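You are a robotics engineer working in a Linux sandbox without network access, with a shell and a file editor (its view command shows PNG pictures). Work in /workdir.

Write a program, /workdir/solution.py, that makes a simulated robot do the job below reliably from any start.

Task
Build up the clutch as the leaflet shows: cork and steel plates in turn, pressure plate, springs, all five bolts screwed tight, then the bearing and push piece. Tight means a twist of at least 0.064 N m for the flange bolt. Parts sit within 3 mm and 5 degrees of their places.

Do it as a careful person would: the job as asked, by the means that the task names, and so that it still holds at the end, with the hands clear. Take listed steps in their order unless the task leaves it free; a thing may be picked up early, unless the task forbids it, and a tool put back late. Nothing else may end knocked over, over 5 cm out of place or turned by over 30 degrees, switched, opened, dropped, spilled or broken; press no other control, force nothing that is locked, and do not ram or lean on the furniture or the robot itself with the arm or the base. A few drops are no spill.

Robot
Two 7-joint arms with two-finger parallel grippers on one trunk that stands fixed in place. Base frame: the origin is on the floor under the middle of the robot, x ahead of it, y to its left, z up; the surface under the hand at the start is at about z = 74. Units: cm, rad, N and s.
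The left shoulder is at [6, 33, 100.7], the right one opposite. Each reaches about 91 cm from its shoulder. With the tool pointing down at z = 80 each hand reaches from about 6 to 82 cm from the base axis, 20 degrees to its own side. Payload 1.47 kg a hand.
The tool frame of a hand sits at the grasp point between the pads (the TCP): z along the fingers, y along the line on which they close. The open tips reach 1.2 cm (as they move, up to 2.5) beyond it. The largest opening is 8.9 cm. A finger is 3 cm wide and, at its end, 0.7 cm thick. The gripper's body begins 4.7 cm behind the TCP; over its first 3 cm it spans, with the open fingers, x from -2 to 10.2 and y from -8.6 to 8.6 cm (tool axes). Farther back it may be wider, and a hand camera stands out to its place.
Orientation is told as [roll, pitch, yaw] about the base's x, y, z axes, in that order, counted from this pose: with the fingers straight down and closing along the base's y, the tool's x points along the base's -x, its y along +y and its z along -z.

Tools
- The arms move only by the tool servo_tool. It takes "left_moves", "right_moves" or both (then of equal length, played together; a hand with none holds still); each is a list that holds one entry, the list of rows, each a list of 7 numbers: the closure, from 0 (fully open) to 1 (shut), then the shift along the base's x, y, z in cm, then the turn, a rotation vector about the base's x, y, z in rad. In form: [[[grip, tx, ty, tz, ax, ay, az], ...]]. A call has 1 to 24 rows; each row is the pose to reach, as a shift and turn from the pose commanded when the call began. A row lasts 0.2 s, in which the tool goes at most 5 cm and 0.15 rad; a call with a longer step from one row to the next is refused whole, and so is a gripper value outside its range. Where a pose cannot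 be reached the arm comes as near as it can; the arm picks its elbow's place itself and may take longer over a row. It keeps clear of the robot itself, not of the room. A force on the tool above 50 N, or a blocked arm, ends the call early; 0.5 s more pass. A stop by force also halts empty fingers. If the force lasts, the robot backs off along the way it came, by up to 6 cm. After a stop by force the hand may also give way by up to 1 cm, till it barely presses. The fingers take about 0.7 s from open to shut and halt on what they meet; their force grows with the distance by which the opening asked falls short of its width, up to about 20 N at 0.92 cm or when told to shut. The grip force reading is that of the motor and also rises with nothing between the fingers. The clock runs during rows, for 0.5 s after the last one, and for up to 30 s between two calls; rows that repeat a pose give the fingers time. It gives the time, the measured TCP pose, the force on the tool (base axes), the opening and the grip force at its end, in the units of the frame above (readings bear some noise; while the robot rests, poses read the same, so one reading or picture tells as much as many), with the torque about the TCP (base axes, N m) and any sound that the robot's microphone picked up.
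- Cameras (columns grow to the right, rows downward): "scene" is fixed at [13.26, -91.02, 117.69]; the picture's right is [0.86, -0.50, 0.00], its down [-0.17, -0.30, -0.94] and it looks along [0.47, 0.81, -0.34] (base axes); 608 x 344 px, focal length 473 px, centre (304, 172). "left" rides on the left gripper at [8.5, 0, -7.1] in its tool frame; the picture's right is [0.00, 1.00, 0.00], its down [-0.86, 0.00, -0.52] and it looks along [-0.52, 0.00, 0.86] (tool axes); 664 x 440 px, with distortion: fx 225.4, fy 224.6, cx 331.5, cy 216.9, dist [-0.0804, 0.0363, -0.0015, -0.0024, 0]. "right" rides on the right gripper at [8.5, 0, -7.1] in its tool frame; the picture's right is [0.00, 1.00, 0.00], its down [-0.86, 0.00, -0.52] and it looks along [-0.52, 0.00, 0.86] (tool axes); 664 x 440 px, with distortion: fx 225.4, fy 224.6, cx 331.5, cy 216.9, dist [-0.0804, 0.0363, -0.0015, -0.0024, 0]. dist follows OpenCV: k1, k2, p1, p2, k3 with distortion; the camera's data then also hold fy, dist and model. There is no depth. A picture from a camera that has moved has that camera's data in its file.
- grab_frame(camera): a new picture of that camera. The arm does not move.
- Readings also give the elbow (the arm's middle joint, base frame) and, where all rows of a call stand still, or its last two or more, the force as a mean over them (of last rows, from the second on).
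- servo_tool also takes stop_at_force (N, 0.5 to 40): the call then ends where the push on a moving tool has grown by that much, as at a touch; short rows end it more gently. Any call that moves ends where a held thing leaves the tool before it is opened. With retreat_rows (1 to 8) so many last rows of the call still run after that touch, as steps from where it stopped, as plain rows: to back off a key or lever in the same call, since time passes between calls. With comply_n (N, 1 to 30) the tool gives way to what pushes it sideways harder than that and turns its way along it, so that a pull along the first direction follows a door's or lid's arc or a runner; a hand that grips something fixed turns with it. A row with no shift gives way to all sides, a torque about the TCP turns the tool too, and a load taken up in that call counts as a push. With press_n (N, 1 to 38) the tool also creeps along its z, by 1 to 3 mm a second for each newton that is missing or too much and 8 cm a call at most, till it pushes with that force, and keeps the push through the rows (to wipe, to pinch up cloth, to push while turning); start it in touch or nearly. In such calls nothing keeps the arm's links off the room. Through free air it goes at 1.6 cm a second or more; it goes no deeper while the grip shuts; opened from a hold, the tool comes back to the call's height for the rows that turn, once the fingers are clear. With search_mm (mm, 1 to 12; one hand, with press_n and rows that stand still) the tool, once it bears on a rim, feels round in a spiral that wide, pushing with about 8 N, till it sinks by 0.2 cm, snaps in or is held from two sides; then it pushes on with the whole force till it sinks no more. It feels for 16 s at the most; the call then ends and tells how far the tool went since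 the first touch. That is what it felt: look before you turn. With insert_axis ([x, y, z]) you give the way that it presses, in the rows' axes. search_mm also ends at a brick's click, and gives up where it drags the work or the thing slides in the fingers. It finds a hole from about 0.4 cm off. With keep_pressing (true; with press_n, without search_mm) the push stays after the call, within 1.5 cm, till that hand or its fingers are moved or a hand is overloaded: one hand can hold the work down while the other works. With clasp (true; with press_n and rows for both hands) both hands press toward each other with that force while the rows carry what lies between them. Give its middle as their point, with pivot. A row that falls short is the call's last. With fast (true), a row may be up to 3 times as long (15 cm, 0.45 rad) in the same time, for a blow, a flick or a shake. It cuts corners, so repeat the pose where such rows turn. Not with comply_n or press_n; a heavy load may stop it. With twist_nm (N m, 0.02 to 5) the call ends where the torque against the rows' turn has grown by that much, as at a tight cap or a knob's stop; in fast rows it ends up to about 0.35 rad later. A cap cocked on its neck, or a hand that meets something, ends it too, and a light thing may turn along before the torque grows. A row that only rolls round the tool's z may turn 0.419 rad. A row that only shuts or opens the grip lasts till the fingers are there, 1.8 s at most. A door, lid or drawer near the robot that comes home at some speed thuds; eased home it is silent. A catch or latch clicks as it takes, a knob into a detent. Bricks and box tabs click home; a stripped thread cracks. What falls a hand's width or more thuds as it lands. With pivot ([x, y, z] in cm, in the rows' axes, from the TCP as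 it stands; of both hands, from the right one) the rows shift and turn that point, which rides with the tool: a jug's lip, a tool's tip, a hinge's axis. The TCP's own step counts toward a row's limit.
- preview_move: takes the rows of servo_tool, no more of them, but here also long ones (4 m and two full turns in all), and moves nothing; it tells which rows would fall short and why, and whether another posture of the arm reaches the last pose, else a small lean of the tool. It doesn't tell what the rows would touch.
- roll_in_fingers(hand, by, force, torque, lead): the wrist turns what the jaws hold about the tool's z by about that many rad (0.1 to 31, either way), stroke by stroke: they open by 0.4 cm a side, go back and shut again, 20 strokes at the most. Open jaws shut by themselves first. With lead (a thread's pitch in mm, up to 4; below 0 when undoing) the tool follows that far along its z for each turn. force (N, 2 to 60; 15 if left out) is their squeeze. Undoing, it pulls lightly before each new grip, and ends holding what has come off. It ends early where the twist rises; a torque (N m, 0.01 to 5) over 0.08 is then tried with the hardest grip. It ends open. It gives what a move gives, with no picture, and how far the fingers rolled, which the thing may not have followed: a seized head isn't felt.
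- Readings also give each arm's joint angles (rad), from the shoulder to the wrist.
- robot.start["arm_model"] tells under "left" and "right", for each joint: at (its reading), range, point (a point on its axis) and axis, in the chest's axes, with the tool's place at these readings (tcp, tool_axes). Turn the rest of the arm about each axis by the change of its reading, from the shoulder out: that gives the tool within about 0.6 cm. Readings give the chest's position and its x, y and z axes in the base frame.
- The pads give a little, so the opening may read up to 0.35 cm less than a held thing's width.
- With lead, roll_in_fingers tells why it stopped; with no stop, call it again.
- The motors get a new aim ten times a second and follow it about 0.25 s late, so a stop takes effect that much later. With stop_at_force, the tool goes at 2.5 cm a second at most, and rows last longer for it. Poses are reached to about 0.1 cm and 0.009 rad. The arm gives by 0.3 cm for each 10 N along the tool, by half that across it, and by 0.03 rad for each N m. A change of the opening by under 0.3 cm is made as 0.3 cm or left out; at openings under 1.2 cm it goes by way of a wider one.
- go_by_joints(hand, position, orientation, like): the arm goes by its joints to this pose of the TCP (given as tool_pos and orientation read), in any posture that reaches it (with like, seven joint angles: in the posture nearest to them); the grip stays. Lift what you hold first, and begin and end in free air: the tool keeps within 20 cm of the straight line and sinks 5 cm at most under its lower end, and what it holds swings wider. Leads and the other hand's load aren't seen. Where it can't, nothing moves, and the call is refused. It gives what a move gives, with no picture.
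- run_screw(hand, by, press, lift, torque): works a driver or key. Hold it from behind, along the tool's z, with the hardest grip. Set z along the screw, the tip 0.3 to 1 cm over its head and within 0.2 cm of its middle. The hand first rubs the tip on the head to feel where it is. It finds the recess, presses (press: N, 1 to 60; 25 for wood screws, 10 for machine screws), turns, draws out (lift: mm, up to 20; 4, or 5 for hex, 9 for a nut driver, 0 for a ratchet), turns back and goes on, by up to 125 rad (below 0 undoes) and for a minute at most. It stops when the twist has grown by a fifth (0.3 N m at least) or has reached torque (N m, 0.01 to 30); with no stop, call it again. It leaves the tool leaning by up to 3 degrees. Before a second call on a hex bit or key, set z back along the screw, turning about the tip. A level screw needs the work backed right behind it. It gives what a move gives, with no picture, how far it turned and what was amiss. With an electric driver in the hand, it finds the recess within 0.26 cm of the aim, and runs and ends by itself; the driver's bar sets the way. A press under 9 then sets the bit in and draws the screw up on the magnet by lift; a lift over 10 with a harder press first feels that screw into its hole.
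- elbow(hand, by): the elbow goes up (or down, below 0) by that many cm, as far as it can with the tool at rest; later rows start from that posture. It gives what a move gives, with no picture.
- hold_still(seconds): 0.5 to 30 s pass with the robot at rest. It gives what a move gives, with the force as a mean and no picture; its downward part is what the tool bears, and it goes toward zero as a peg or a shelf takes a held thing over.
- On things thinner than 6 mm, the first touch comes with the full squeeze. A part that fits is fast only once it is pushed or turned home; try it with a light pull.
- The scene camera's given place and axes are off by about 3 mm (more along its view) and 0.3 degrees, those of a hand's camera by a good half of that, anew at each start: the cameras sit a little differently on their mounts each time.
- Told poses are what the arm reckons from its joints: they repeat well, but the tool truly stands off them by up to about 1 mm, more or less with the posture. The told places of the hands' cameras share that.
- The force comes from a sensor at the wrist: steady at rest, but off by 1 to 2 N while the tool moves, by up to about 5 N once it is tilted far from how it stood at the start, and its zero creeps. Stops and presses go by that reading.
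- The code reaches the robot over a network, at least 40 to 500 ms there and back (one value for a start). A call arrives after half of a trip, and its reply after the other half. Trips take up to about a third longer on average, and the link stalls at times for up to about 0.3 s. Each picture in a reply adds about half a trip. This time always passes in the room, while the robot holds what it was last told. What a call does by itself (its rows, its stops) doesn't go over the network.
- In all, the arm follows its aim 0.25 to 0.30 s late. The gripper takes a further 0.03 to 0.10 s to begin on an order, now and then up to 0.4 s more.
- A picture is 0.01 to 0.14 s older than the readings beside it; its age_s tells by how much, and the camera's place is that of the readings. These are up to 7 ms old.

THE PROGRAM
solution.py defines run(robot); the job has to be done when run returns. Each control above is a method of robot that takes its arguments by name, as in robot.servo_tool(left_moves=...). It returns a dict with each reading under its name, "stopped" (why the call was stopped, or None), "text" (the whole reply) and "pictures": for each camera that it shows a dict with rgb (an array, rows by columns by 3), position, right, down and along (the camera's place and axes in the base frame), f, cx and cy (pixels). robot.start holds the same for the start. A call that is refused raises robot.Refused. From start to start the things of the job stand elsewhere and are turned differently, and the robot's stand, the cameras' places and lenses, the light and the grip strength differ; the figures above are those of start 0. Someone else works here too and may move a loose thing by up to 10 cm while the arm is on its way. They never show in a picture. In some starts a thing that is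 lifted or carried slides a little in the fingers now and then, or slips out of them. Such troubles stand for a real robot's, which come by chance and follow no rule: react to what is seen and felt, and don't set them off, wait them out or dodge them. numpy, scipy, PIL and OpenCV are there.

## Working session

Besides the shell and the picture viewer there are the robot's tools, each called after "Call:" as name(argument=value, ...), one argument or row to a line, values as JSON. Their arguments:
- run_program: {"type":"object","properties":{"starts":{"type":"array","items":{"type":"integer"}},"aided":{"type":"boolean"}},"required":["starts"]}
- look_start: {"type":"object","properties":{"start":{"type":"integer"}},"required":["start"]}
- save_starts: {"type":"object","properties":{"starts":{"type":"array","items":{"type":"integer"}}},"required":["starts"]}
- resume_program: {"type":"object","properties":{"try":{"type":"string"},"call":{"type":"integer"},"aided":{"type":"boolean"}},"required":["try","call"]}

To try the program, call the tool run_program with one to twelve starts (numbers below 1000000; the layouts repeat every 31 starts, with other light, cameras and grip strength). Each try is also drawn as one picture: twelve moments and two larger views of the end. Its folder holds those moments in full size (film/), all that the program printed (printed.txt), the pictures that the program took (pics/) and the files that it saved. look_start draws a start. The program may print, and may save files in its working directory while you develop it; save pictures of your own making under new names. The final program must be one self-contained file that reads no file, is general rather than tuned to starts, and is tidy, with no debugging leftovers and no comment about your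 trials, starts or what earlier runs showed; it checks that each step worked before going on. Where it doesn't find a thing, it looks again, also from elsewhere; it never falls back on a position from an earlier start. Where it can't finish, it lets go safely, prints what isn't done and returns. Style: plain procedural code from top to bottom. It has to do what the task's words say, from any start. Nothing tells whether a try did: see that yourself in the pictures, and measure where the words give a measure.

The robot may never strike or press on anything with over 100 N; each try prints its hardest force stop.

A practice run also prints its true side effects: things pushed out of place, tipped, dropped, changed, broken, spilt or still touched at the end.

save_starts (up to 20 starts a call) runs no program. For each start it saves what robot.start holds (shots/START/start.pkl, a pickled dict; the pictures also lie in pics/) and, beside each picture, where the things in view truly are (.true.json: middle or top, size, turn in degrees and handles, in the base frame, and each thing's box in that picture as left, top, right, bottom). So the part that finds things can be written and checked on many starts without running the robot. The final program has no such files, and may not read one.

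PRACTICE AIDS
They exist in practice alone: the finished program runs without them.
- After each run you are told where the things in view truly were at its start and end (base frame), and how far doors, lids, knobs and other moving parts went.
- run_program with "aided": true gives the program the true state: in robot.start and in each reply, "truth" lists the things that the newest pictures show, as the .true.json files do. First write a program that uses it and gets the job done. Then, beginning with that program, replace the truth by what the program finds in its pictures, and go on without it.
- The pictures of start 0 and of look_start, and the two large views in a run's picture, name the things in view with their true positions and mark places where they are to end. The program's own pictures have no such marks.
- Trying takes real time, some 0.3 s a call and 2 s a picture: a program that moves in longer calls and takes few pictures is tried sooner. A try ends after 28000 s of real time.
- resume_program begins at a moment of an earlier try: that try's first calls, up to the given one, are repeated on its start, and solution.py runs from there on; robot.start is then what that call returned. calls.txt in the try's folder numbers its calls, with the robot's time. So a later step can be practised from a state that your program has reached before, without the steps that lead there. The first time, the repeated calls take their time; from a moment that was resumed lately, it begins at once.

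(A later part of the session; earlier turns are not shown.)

```bash
cd /workdir; cat dev/c_find.py
```

```text
# ---------------------------------------------------------------- the things and their shapes

BENCH = 74.
BASE_TOP, WOOD_TOP, RACK_FLOOR = 74.8, 75.4, 74.5
WALL_TOP, POST_TOP, BOSS_TOP = 80.7, 82.57, 82.3
POST_CIRCLE = 2.85

# Coaxial cylinders (radius, from, to) about a thing's middle; its axis points up once it is fitted.
SHAPES = {'cork': [(6.45, -.15, .15)], 'steel': [(5.85, -.1, .1)], 'plate': [(5.8, -1.6, .2), (1.6, .2, 1.6)],
          'spring': [(.78, -1.6, 1.6)], 'bolt': [(.66, .1, 1.1), (.9, -.1, .1), (.28, -1.1, -.1)],
          'bearing': [(1.3, -.5, .5)], 'push piece': [(.8, 0, 1.2), (.48, -1.2, 0)],
          'basket': [(7.35, 1, 3.8), (6.55, 3.8, 6.75)], 'post': [(.5, -2, .08)], 'base screw': [(.7, 0, .6)]}
RINGS = ('cork', 'steel')
SMALL = ('spring', 'bearing', 'bolt', 'push piece')
HEADED = ('bolt', 'push piece')
LYING_TILT = {'spring': PI / 2, 'bearing': PI / 2, 'bolt': 1.885, 'push piece': PI / 2}
REPEATS = {'cork': 8, 'steel': 12, 'plate': 5}
BORE = {'cork': 4.7, 'steel': 4.35}
WALL = {'cork': (4.73, 5.89), 'steel': (4.68, 5.8)}


def thing(kind, centre, axis=UP, yaw=0.):
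    return Record(kind=kind, centre=np.array(centre, float), axis=unit(np.array(axis, float)), yaw=yaw, fit=1., inspected=False)


def attitude(part):
    """A thing's axes: x toward a tab, tooth or hole, z along its axis."""
    return turn_onto(UP, part.axis) @ turn_z(part.yaw)


def circle(radius, count, z=0.):
    return polar(np.arange(count) * 2 * PI / count, radius) + UP * z


def hulls(part, grow=0.):
    """Convex pieces that make up a thing, each as points."""
    if part.kind in RINGS:
        outer, low, high = SHAPES[part.kind][0]
        rims = np.stack([circle(r, 24, z) for r in (BORE[part.kind] - grow, outer + grow) for z in (low, high)], 1)
        pieces = np.concatenate([rims, np.roll(rims, 1, 0)], 1)
    else:
        pieces = np.array([np.r_[circle(r + grow, 20, low - grow), circle(r + grow, 20, high + grow)]
                           for r, low, high in SHAPES[part.kind]])
    return pieces @ attitude(part).T + part.centre


def painted(view, parts, grow=0.):
    mask = np.zeros(view.free.shape, np.uint8)
    for part in parts:
        for piece in hulls(part, grow):
            paint_hull(view, mask, piece)
    return mask


def fixtures():
    """The basket with all that is fitted to it."""
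    basket = world.basket
    screws = circle(9.9, 4, BASE_TOP - BENCH) @ turn_z(basket.yaw + PI / 4).T + basket.centre
    return [basket] + [thing('base screw', p) for p in screws] + [thing('post', p) for p in posts()] + world.fitted


def posts(centre=None):
    basket = world.basket
    return circle(POST_CIRCLE, 5) @ turn_z(basket.yaw).T + level(basket.centre if centre is None else centre) + UP * POST_TOP


# ---------------------------------------------------------------- maps of the bench from several pictures

CELL = .25


def map_points(z):
    return np.dstack([*np.mgrid[24:100:CELL, -76:72:CELL], np.full((int(76 / CELL), int(148 / CELL)), z)])


def cell_of(points):
    index = np.round((points[..., :2] - [24, -76]) / CELL).astype(int)
    return index[..., 0].clip(0, int(76 / CELL) - 1), index[..., 1].clip(0, int(148 / CELL) - 1)


def bench_map(views, images, masks, points):
    """The mean of one image per view over points, near views counting most, and the number of views behind it."""
    total, weight, count = np.zeros(points.shape[:2]), 1e-9, np.zeros(points.shape[:2])
    for view, image, mask in zip(views, images, masks):
        pixels = project(view, points)
        distance = norm(points - view.origin)
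        seen = (sample(mask, pixels) > .5) & (distance < 1.75 * (view.origin[2] - BENCH))
        total, weight, count = total + seen * sample(image, pixels) / 255 / distance ** 2, weight + seen / distance ** 2, count + seen
    return (total / weight).astype(np.float32), count


def band_mean(image, inner, outer):
    reach = int(outer / CELL) + 1
    radius = np.hypot(*np.mgrid[-reach:reach + 1, -reach:reach + 1]) * CELL
    kernel = ((radius >= inner) & (radius <= outer)).astype(np.float32)
    return cv2.filter2D(image, -1, kernel / kernel.sum())


def peaks(score, points, least, apart, most):
    score, found = score.copy(), []
    while len(found) < most and score.max() > least:
        best = np.unravel_index(score.argmax(), score.shape)
        found.append((float(score[best]), points[best]))
        score[norm(level(points - points[best])) < apart] = 0
    return found


def find_basket(views):
    """The basket by its square red base, or None."""
    points = map_points(BASE_TOP)
    red, mat = (bench_map(views, [v.share[name] for v in views], [v.free for v in views], points)[0] for name in ('red', 'mat'))
    offsets = np.dstack(np.mgrid[-11:11.1:CELL, -11:11.1:CELL])
    best = (0, None)
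    for yaw in np.arange(-PI / 4, PI / 4, PI / 36):
        square = abs(offsets @ turn_z(yaw)[:2, :2]).max(2)
        inside, around = (square < 8.5) & (norm(offsets) > 7.5), (square > 8.5) & (square < 10)
        score = cv2.filter2D(red - mat, -1, inside / inside.sum()) - cv2.filter2D(red, -1, around / around.sum())
        for value, p in peaks(score, points, .15, 10, 1):
            best = max(best, (value, thing('basket', level(p) + UP * BENCH, yaw=yaw)), key=lambda b: b[0])
    return best[1]


def bore_contrast(view, places):
    """How much each place looks like a post's top: a light rim round a dark bore."""
    light = np.log(view.rgb.mean(2, dtype=np.float32) + 15)
    rim, bore = (sample(light, project(view, places[..., None, :] + circle(r, 10))) for r in (.38, .19))
    seen = sample(view.free, project(view, places[..., None, :] + circle(.5, 4))).min(-1)
    return np.tanh(rim - bore).mean(-1) * seen


def sight_posts(view, reach, which=range(5)):
    """Where one picture shows the tops of the posts: their numbers and places."""
    places = posts()[list(which)]
    for half, together in ((reach, True), (.1, False)):
        steps = np.linspace(-half, half, 2 * int(max(half / .06, 8)) + 1)
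        shifts = np.stack([*np.meshgrid(steps, steps), np.zeros((len(steps),) * 2)], -1).reshape(-1, 3)
        score = bore_contrast(view, places[:, None] + shifts)
        places = places + shifts[score.sum(0).argmax() if together else score.argmax(1)]
    clear = score.max(1) > .15
    return np.array(which)[clear], places[clear]


def calibrate(hand, views):
    """Finds the basket exactly, and with it how this hand's camera sits on its mount."""
    start, yaw = world.basket.centre.copy(), world.basket.yaw
    sightings = [(view, *sight_posts(view, 1.2)) for view in views]
    sightings = [(view, numbers, project(view, places)) for view, numbers, places in sightings if len(numbers) > 3]
    if len(sightings) < 2:
        return False

    def misfit(x):
        world.basket.centre, world.basket.yaw = start + [*x[6:8], 0], yaw + x[8]
        errors = [x[:3] / [.12, .12, .25], x[3:6] / .003]
        for view, numbers, pixels in sightings:
            aim(view, x[:6])
            errors.append((project(view, posts()[numbers]) - pixels).ravel() / .3)
        return np.concatenate(errors)

    result = least_squares(misfit, np.zeros(9), loss='soft_l1', x_scale=[1, 1, 1, .03, .03, .03, 1, 1, .1])
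    good = np.median(abs(misfit(result.x))) < 1.5
    log('calibrate', hand, result.x[:3], result.x[3:6] * 57.3, world.basket.centre, world.basket.yaw * 57.3, np.median(abs(misfit(result.x))), len(sightings))  #D
    if good:
        world.correction[hand] = result.x[:6]
    else:
        world.basket.centre, world.basket.yaw = start, yaw
    return good


# ---------------------------------------------------------------- rings and pressure plate, by their edges

def outline(kind):
    """Points on a flat thing's edges, their outward directions, and their heights where they face the camera."""
    count = REPEATS[kind]
    if kind == 'plate':
        rim, hole = circle(1, 60), circle(1, 14)
        holes = (circle(POST_CIRCLE, count, .2)[:, None] + .82 * hole).reshape(-1, 3)
        points = np.r_[5.8 * rim + .2 * UP, 1.6 * rim[::3] + 1.6 * UP, holes]
        return points, np.r_[rim, rim[::3], -np.tile(hole, (count, 1))], np.r_[np.full(80, np.nan), holes[:, 2]]
    bore, outside_radius = WALL[kind]
    root, end, half = (outside_radius, 6.42, .55) if kind == 'cork' else (bore, 4.32, .35)
    rim = circle(1, 96)
    plain = abs(wrap(heading(rim), 2 * PI / count)) * root > half + .15
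    outer, inner = rim[plain | (root < 5)], rim[plain | (root > 5)]
    tab = np.array([[end, -.4 * half, 0], [end, .4 * half, 0]]
                   + [[root + f * (end - root), sign * half, 0] for sign in (-1, 1) for f in (.4, .55, .7)])
    outward = np.array([[np.sign(end - root), 0, 0]] * 2 + [[0, sign, 0] for sign in (-1, 1) for _ in range(3)])
    turns = [turn_z(2 * PI * k / count).T for k in range(count)]
    points = np.vstack([outside_radius * outer, bore * inner, *(tab @ R for R in turns)])
    _, low, high = SHAPES[kind][0]
    return points + high * UP, np.vstack([outer, -inner, *(outward @ R for R in turns)]), np.full(len(points), low)


def trace_edges(view, mask, kind, centre, R, reach):
    """The picture's edges near those of a flat thing: model points, pixels, directions across, and weights."""
    points, outward, facing_height = outline(kind)
    facing = (unit(view.origin - points @ R.T - centre) * (outward @ R.T)).sum(1) > 0
    points[facing, 2] = facing_height[facing]
    points, outward = points[np.isfinite(points[:, 2])], outward[np.isfinite(points[:, 2])]
    pixels = project(view, points @ R.T + centre)
    along = unit(project(view, (points + .02 * np.cross(UP, outward)) @ R.T + centre) - pixels)
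    across = along[:, ::-1] * [1, -1]
    steps = np.arange(-reach - 2, reach + 2.01, .25)
    line = pixels[:, None] + steps[:, None] * across[:, None]
    profile = sum(sample(view.rgb, line + k * along[:, None]) for k in (-.8, 0, .8)) / 3
    slope = 4 * norm(gaussian_filter1d(profile, 2.4, axis=1, order=1))
    crest = (slope >= np.roll(slope, 1, 1)) & (slope > np.roll(slope, -1, 1)) & (abs(steps) <= reach)
    score = crest * np.sqrt(slope) * np.exp(-.5 * (steps / reach) ** 2)
    best = score.argmax(1).clip(1, len(steps) - 2)
    before, at, after = (slope[np.arange(len(best)), best + k] for k in (-1, 0, 1))
    offset = steps[best] + .25 * np.clip(.5 * (before - after) / np.minimum(before - 2 * at + after, -1e-6), -1, 1)
    seen = sample(mask, line).min(1) > .5
    weight = np.minimum(at / 6, 1) * (score.max(1) > 0)
    return points[seen], (pixels + offset[:, None] * across)[seen], across[seen], weight[seen]


def strongest(views, masks, kind, centres, turns):
    """Of many poses of a flat thing, the number of the one whose outline falls on the strongest edges."""
    points, outward, _ = outline(kind)
    total, count = 0, 10
    for view, mask in zip(views, masks):
        inner, outer = (project(view, (points + side * outward) @ np.swapaxes(turns, -1, -2) + centres[..., None, :]) for side in (-.14, .14))
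        seen = sample(mask, inner) * sample(mask, outer)
        total = total + (seen * np.minimum(norm(sample(view.rgb, inner) - sample(view.rgb, outer)), 40) ** .5).sum(1)
        count = count + seen.sum(1)
    return np.argmax(total / count)


def search_flat(views, masks, part, reach):
    """Shifts and turns a flat thing to where it roughly fits."""
    centres = part.centre + np.dstack([*np.mgrid[-1:1:15j, -1:1:15j], np.zeros((15, 15))]).reshape(-1, 3) * reach
    part.centre = centres[strongest(views, masks, part.kind, centres, attitude(part))]
    yaws = part.yaw + np.arange(-15, 15) / 15 * PI / REPEATS[part.kind]
    part.yaw = yaws[strongest(views, masks, part.kind, part.centre, turn_onto(UP, part.axis) @ [turn_z(yaw) for yaw in yaws])]


def set_attitude(part, R):
    part.axis, part.yaw = R[:, 2], 0.
    part.yaw = heading(attitude(part).T @ R[:, 0])


def fit_flat(views, part, others=()):
    """Moves a ring or the plate onto the edges that the pictures show; its fit is the share of them found."""
    masks = [view.free * (1 - painted(view, others, .15)) for view in views]
    search_flat(views, masks, part, .8)
    for reach in (4, 3, 2, 1.5):
        if reach > 2:
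            search_flat(views, masks, part, .2)
        centre, R = part.centre, attitude(part)
        edges = [(view, *trace_edges(view, mask, part.kind, centre, R, reach)) for view, mask in zip(views, masks)]
        if sum(len(edge[4]) for edge in edges) < 40:
            part.fit = 0.
            return part
        weight = np.concatenate([edge[4] for edge in edges])

        def distances(x):
            return np.concatenate([((project(view, points @ (turn(x[3:]) @ R).T + centre + x[:3]) - pixels) * across).sum(1)
                                   for view, points, pixels, across, _ in edges])

        x = least_squares(lambda x: np.r_[weight * distances(x), x[:3], 8 * x[3:]], np.zeros(6), loss='cauchy',
                          f_scale=reach / 4, x_scale=[1, 1, 1, .2, .2, .2], max_nfev=12).x
        part.centre = centre + x[:3]
        set_attitude(part, turn(x[3:]) @ R)
        part.fit = float(np.mean((abs(distances(x)) < .8) & (weight > .3)))
    return part


def views_of(views, point, most):
    """The nearest of the views that show a place."""
    shown = [view for view in views if sample(view.free, project(view, point + circle(1.5, 8))).mean() > .6]
    return sorted(shown, key=lambda view: norm(view.origin - point))[:most]


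def find_flat(views):
    """The loose rings and the pressure plate."""
    points = map_points(WOOD_TOP + .1)
    masks = [view.free * (1 - painted(view, fixtures())) for view in views]
    mat, grey, wood = (bench_map(views, [v.share[name] for v in views], masks, points)[0] for name in ('mat', 'grey', 'wood'))
    grey_band, grey_inside, grey_outside = (band_mean(grey, *band) for band in ((4.9, 5.7), (2, 4.1), (6.4, 7.2)))
    scores = {'steel': grey_band - grey_inside - grey_outside,
              'plate': np.minimum(grey_band, grey_inside) - 2 * grey_outside,
              'cork': band_mean(wood, 4.9, 5.7) + np.minimum(grey_band, .3) - 1.5 * band_mean(mat, 4.9, 5.7)
              - 1 + np.minimum(band_mean(mat, 3.7, 4.4) + band_mean(mat, 6.5, 7.2), .8)}
    found = []
    for value, kind, centre in sorted(((value, kind, centre) for kind, score in scores.items()
                                       for value, centre in peaks(score, points, .3, 4, 6)), key=lambda c: -c[0]):
        if all(norm(centre - other.centre) > 4 for other in found) and norm(level(centre - world.basket.centre)) > 8:
            part = fit_flat(views_of(views, centre, 3), thing(kind, centre), fixtures())
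            if part.fit + value > 1.05 and part.fit > .45:
                found.append(part)
    return found


# ---------------------------------------------------------------- heights over the bench

def find_rack(views, ring, flat):
    """The middle and the direction of the rack where a ring lies or lay, or None."""
    masks = [view.free * (1 - painted(view, flat + fixtures(), .3)) for view in views]
    offsets = np.dstack([*np.mgrid[-6:6.01:.15, -6:6.01:.15], np.zeros((81, 81))])
    wood, count = bench_map(views, [v.share['wood'] for v in views], masks, level(ring.centre) + UP * (WOOD_TOP - .3) + offsets)
    seen = (count > 0) & (norm(offsets) < 7.2)
    if not .3 * seen.sum() < wood[seen].sum() < .8 * seen.sum():
        return None
    angles, shifts = np.arange(0, PI, PI / 120), np.arange(-1.5, 1.51, .1)
    sideways = offsets[seen] @ polar(angles + PI / 2).T
    score = np.array([(wood[seen] - .5) @ (abs(sideways - shift) < 3.25) for shift in shifts])
    shift, angle = np.unravel_index(score.argmax(), score.shape)
    return Record(centre=level(ring.centre) + polar(angles[angle] + PI / 2, shifts[shift]), yaw=angles[angle])


def raise_to(heights, part, grow=0.):
    for piece in hulls(part, grow):
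        low, high = cell_of(piece.min(0) - CELL), cell_of(piece.max(0) + CELL)
        patch = heights[low[0]:high[0] + 1, low[1]:high[1] + 1]
        mask = np.zeros(patch.shape, np.uint8)
        cells = (piece[:, 1::-1] - [-76, 24]) / CELL - low[::-1]
        cv2.fillConvexPoly(mask, cv2.convexHull(np.round(cells * 8).astype(np.int32)), 1, shift=3)
        np.maximum(patch, mask * np.float32(piece[:, 2].max() - grow), out=patch)


def heights(parts):
    """The ground's heights with these things on it."""
    result = world.ground.copy()
    for part in parts:
        raise_to(result, part)
    return result


def disc(radius):
    return cv2.getStructuringElement(cv2.MORPH_ELLIPSE, (2 * int(radius) + 1,) * 2)


def opened(mask, size):
    return cv2.morphologyEx(mask.astype(np.uint8), cv2.MORPH_OPEN, disc(size / CELL / 2)) > 0


def closed(mask, size):
    return ~opened(~mask, size)


def map_ground(views, flat):
    """The heights of all that stays on the bench: wood, racks, the basket's base, and tall things like the leaflet."""
    points = map_points(BENCH)
    masks = [view.free * (1 - painted(view, flat + fixtures(), .2)) for view in views]
    wood = bench_map(views, [v.share['wood'] for v in views], masks, map_points(WOOD_TOP - .2))[0] > .5
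    mat = np.max([bench_map([view], [view.share['mat']], [view.free], points)[0] for view in views], 0) > .6
    ground = np.where(opened(wood, .5) | opened(closed(wood, 3), 9), WOOD_TOP, BENCH).astype(np.float32)
    for rack in world.racks:
        along, across = np.moveaxis(abs((points - rack.centre) @ turn_z(rack.yaw))[..., :2], -1, 0)
        ground[(along < 7.5) & (across < 3.25)] = WOOD_TOP
        ground[(along < 8.5) & (across < 2.3) & (ground > BENCH)] = RACK_FLOOR
    ground[abs((points - world.basket.centre) @ turn_z(world.basket.yaw)).max(2) < 8.55] = BASE_TOP
    known = ground.copy()
    for part in flat:
        raise_to(known, part, 1.)
    strange = closed(opened(~mat & (known == BENCH), 3), 14) & ~mat & (np.cumsum(opened(mat, 3), 0) > 0)
    depth = np.cumsum(strange, 0)
    depth -= np.maximum.accumulate(depth * ~strange, 0)
    world.ground = np.where(strange, BENCH + np.minimum(1 + 2.4 * CELL * depth, 24), ground).astype(np.float32)
    world.free_mat = mat & (ground == BENCH)
    world.bench = cv2.erode((closed(opened(mat, 1) | (known > BENCH), 6) & ~strange).astype(np.uint8), disc(.75 / CELL)) > 0


# ---------------------------------------------------------------- small parts, by their silhouettes

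def evidence(view, kind, others):
    """How much of each pixel has the colour of a kind of part, and the pixels that can tell."""
    alike = [part for part in others if kind != 'spring' or part.kind in ('spring', 'basket', 'post')]
    mask = view.free * (1 - painted(view, alike, .12))
    if kind == 'spring':
        return cv2.morphologyEx(view.share['blue'], cv2.MORPH_CLOSE, disc(3)), mask
    base = np.zeros_like(mask)
    paint_hull(view, base, corners((-8.8, 8.8, -8.8, 8.8, 0, BASE_TOP - BENCH)) @ turn_z(world.basket.yaw).T + world.basket.centre)
    mat, wood, red = (cv2.dilate(view.share[name], disc(2)) for name in ('mat', 'wood', 'red'))
    seams = np.maximum(np.minimum(mat, np.maximum(wood, red * base)), np.minimum(wood, red * base))
    seal = view.share['red'] * (1 - base)
    metal = cv2.morphologyEx(cv2.subtract(cv2.add(view.share['grey'], seal), seams), cv2.MORPH_OPEN, disc(1))
    if kind == 'bearing':
        metal = np.maximum(metal, cv2.morphologyEx(metal * mask, cv2.MORPH_CLOSE, disc(4)) * base)
        mask = np.maximum(mask, cv2.dilate(opened(seal > 200, .5).astype(np.uint8), disc(2)) * view.free)
    return metal, mask


def plain_behind(points, rays):
    """Whether rays through these points end on the bench, rather than on the leaflet or beyond the edge."""
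    return world.bench[cell_of(points + rays * (BENCH - points[..., 2:]) / np.minimum(rays[..., 2:], -.1))]


def rays_round(views, part, others):
    """For each view its origin, rays through the space round a part, and what they see; and the rays' spacing."""
    reach = .9 + max(np.hypot(r, max(-low, high)) for r, low, high in SHAPES[part.kind])
    grid = np.dstack(np.mgrid[-1:1:35j, -1:1:35j]).reshape(-1, 2) * reach
    grid, bundles = grid[norm(grid) <= reach], []
    for view in views:
        points = part.centre + grid @ frame(view.axes[:, 0], part.centre - view.origin)[:, :2].T
        image, mask = evidence(view, part.kind, others)
        pixels, rays = project(view, points), unit(points - view.origin)
        values = sample(image, pixels) / 255
        seen = (sample(mask, pixels) > .5) & (plain_behind(points, rays) | (values < .5) | (part.kind == 'spring'))
        bundles.append((view.origin, rays[seen].astype(np.float32), values[seen]))
    return bundles, reach / 17


def outside(shape, centres, axes, origin, rays):
    """How far each ray passes outside of a shape's silhouette, for many poses at once."""
    offset, axes = (centres - origin).astype(np.float32), axes.astype(np.float32)
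    cos, depth = axes @ rays.T, offset @ rays.T
    sin = np.sqrt(np.maximum(1 - cos * cos, 1e-4))
    along = (cos * depth - (offset * axes).sum(1)[:, None]) / sin
    across = np.maximum((offset * offset).sum(1)[:, None] - depth * depth - along * along, 1e-6)
    squash, distance = np.maximum(cos * cos, .01), np.inf
    for radius, low, high in shape:
        beyond = abs(along - sin * (low + high) / 2) - sin * (high - low) / 2
        ends = np.maximum(beyond, 0) ** 2 / squash
        size = np.sqrt(ends + across)
        edge = (size - radius) * size / np.sqrt(ends / squash + across)
        distance = np.minimum(distance, np.maximum(edge, beyond - radius * np.sqrt(squash)))
    return distance


def lowest(shape, centres, axes):
    sin = norm(axes[..., :2])
    return centres[..., 2] + np.min([end * axes[..., 2] - r * sin for r, low, high in shape for end in (low, high)], 0)


def match_silhouettes(bundles, spacing, shape, centre, axes, prior):
    """Gauss-Newton steps from several axes at once. Returns the best one's cost, centre, axis and overlap."""
    seen = np.concatenate([bundle[2] for bundle in bundles])

    def distances(centres, axes):
        return np.hstack([outside(shape, centres, axes, origin, rays) for origin, rays, _ in bundles])

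    def misfit(sizes, axes, softness):
        cover = .5 - .5 * np.tanh((distances(sizes[:, :3], axes) - sizes[:, 3:]) / (2 * softness))
        return np.hstack([(cover - seen) * spacing * 8, prior(sizes[:, :3], axes), 8 * sizes[:, 3:]])

    sizes, nudge = np.tile([*centre, 0], (len(axes), 1)), np.vstack([np.zeros(6), .02 * np.eye(6)])
    for softness, keep in zip((.2, .2, .15, .12, .1, .08, .06, .06, .06, .06), (16, 12, 8, 5, 4, 3, 2, 2, 1, 1)):
        across = np.array([frame([.6, .7, .4], axis)[:, :2].T for axis in axes])
        errors = misfit((sizes[:, None] + nudge[:, :4]).reshape(-1, 4),
                        unit(axes[:, None] + nudge[:, 4:] @ across).reshape(-1, 3), softness).reshape(len(axes), 7, -1)
        slopes, costs = (errors[:, 1:] - errors[:, :1]) / .02, (errors[:, 0] ** 2).sum(1)
        steps = np.linalg.solve(slopes @ slopes.transpose(0, 2, 1) + 2 * np.eye(6), -slopes @ errors[:, 0, :, None])[..., 0]
        steps, best = steps.clip(-.4, .4), np.argsort(costs)[:keep]
        sizes, axes = (sizes + steps[:, :4])[best], unit(axes + (steps[:, None, 4:] @ across)[:, 0])[best]
    distance = distances(sizes[:, :3], axes)[0] - sizes[0, 3].clip(-.12, .12)
    overlap = seen[distance < 0].sum() / (np.maximum(distance < 0, seen)[distance < 1.].sum() + .3 / spacing ** 2)
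    return costs.min(), sizes[0, :3], axes[0], float(overlap)


def on_basket(part):
    return norm(level(part.centre - world.basket.centre)) < 7.3


def fit_small(views, part, others):
    """Moves a loose small part onto its silhouettes, preferring the attitudes in which it would rest."""
    bundles, spacing = rays_round(views, part, others)
    shape, start = SHAPES[part.kind], part.centre
    around = heights(others)[cell_of(start + np.array([circle(r, 16) for r in (0, .4, .8, 1.2, 1.6, 2.)]))]
    floor, may_lean = around[:4].min(), np.ptp(around) > .15
    standing, lying = UP[None], polar(np.arange(8) * PI / 4)
    tilts = [(None, np.vstack([part.axis, unit(lying), unit(lying[::2] + UP), unit(lying[::2] - UP)])), (0., standing)]
    tilts += [(LYING_TILT[part.kind], lying)] + [(PI, -standing)] * (part.kind in HEADED)
    results = []
    for tilt, axes in tilts:
        socketed = tilt == 0 and part.kind in HEADED and np.median(around[:3]) > WOOD_TOP - .1
        shown = shape[:-1] if socketed else shape

        def prior(centres, axes):
            lean = 0 * axes if tilt is None else axes - unit(level(axes)) * np.sin(tilt) - UP * np.cos(tilt)
            sunk = np.minimum(lowest(shown, centres, axes) - floor + .05, 0)
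            return np.hstack([.7 * (centres - start), 30 * lean, 12 * sunk[:, None]])

        cost, *found = match_silhouettes(bundles, spacing, shown, start, axes, prior)
        results.append((cost if tilt is not None else cost * 1.3 + 2 if may_lean else cost * 2 + 5, *found))
    world.results = results  #D
    _, part.centre, part.axis, part.fit = min(results, key=lambda result: result[0])
    afloat = lowest(shape, part.centre, part.axis) - min(around.max(), 99 if on_basket(part) else WOOD_TOP + .4)
    part.fit -= .3 * max(afloat - .4, 0)
    if part.kind not in HEADED and part.axis[2] < 0:
        part.axis = -part.axis
    if part.axis[2] > .997:
        resting = np.array([np.median(around[:2]), around[:3].max()]) - [[shape[-1][1]], [shape[-2 % len(shape)][1]]]
        miss = min((resting - part.centre[2]).ravel(), key=abs)
        part.centre, part.axis = part.centre + UP * miss * (abs(miss) < .5), UP
    return part


def blobs(views, kind, others, points, most):
    """Places where the views agree on a small patch of a kind's colour."""
    images, masks = zip(*(evidence(view, kind, others) for view in views))
    score, where = np.zeros(points.shape[:2], np.float32), points.copy()
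    for height in (.7, 1.4, 2.1, 2.8):
        share, count = bench_map(views, images, masks, points + UP * height)
        layer = (band_mean(share, 0, .6) - .7 * band_mean(share, 2, 2.8)) * np.minimum(.6 + .2 * count, 1) + .001 * height
        where[layer > score] = (points + UP * height)[layer > score]
        score = np.maximum(score, layer)
    return peaks(score * world.bench[cell_of(points)], where, .4, 1.6, most)


def tint(views, part, name, radius):
    """The share of a material round a part's middle, as most views show it."""
    spots = [part.centre + .45 * part.axis + circle(radius, 12) @ frame(view.axes[:, 0], part.centre - view.origin).T for view in views]
    return float(np.median([sample(view.share[name], project(view, p)).mean() / 255 for view, p in zip(views, spots)]))


def identify(views, centre, kinds, others):
    """The small part of one of these kinds that best explains a patch."""
    parts = [fit_small(views, thing(kind, centre), others) for kind in kinds]
    for part in parts:
        part.dark = tint(views, part, 'dark', .3)
        part.fit += {'bolt': -.25 * max(part.dark - .5, 0), 'push piece': -.25 * max(.7 - part.dark, 0), 'spring': 0,
                     'bearing': .1 * min(tint(views, part, 'red', .85), .5) - .05}[part.kind]
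    world.candidates = parts  #D
    return max(parts, key=lambda part: part.fit)


def find_small(views, others, points):
    """The loose small parts over some points of the bench."""
    found = []
    for kinds in (('spring',), ('bolt', 'push piece', 'bearing')):
        for value, centre in blobs(views, kinds[0], others + found, points, 14):
            near = views_of(views, centre, 4)
            if near and all(norm(centre - other.centre) > 1.2 for other in found):
                part = identify(near, centre, kinds, others + found)
                apart = all(norm(part.centre - other.centre) > 1.1 for other in found)
                if part.fit > .5 and apart and not (on_basket(part) and part.centre[2] < 77.9):
                    found.append(part)
    return found
```

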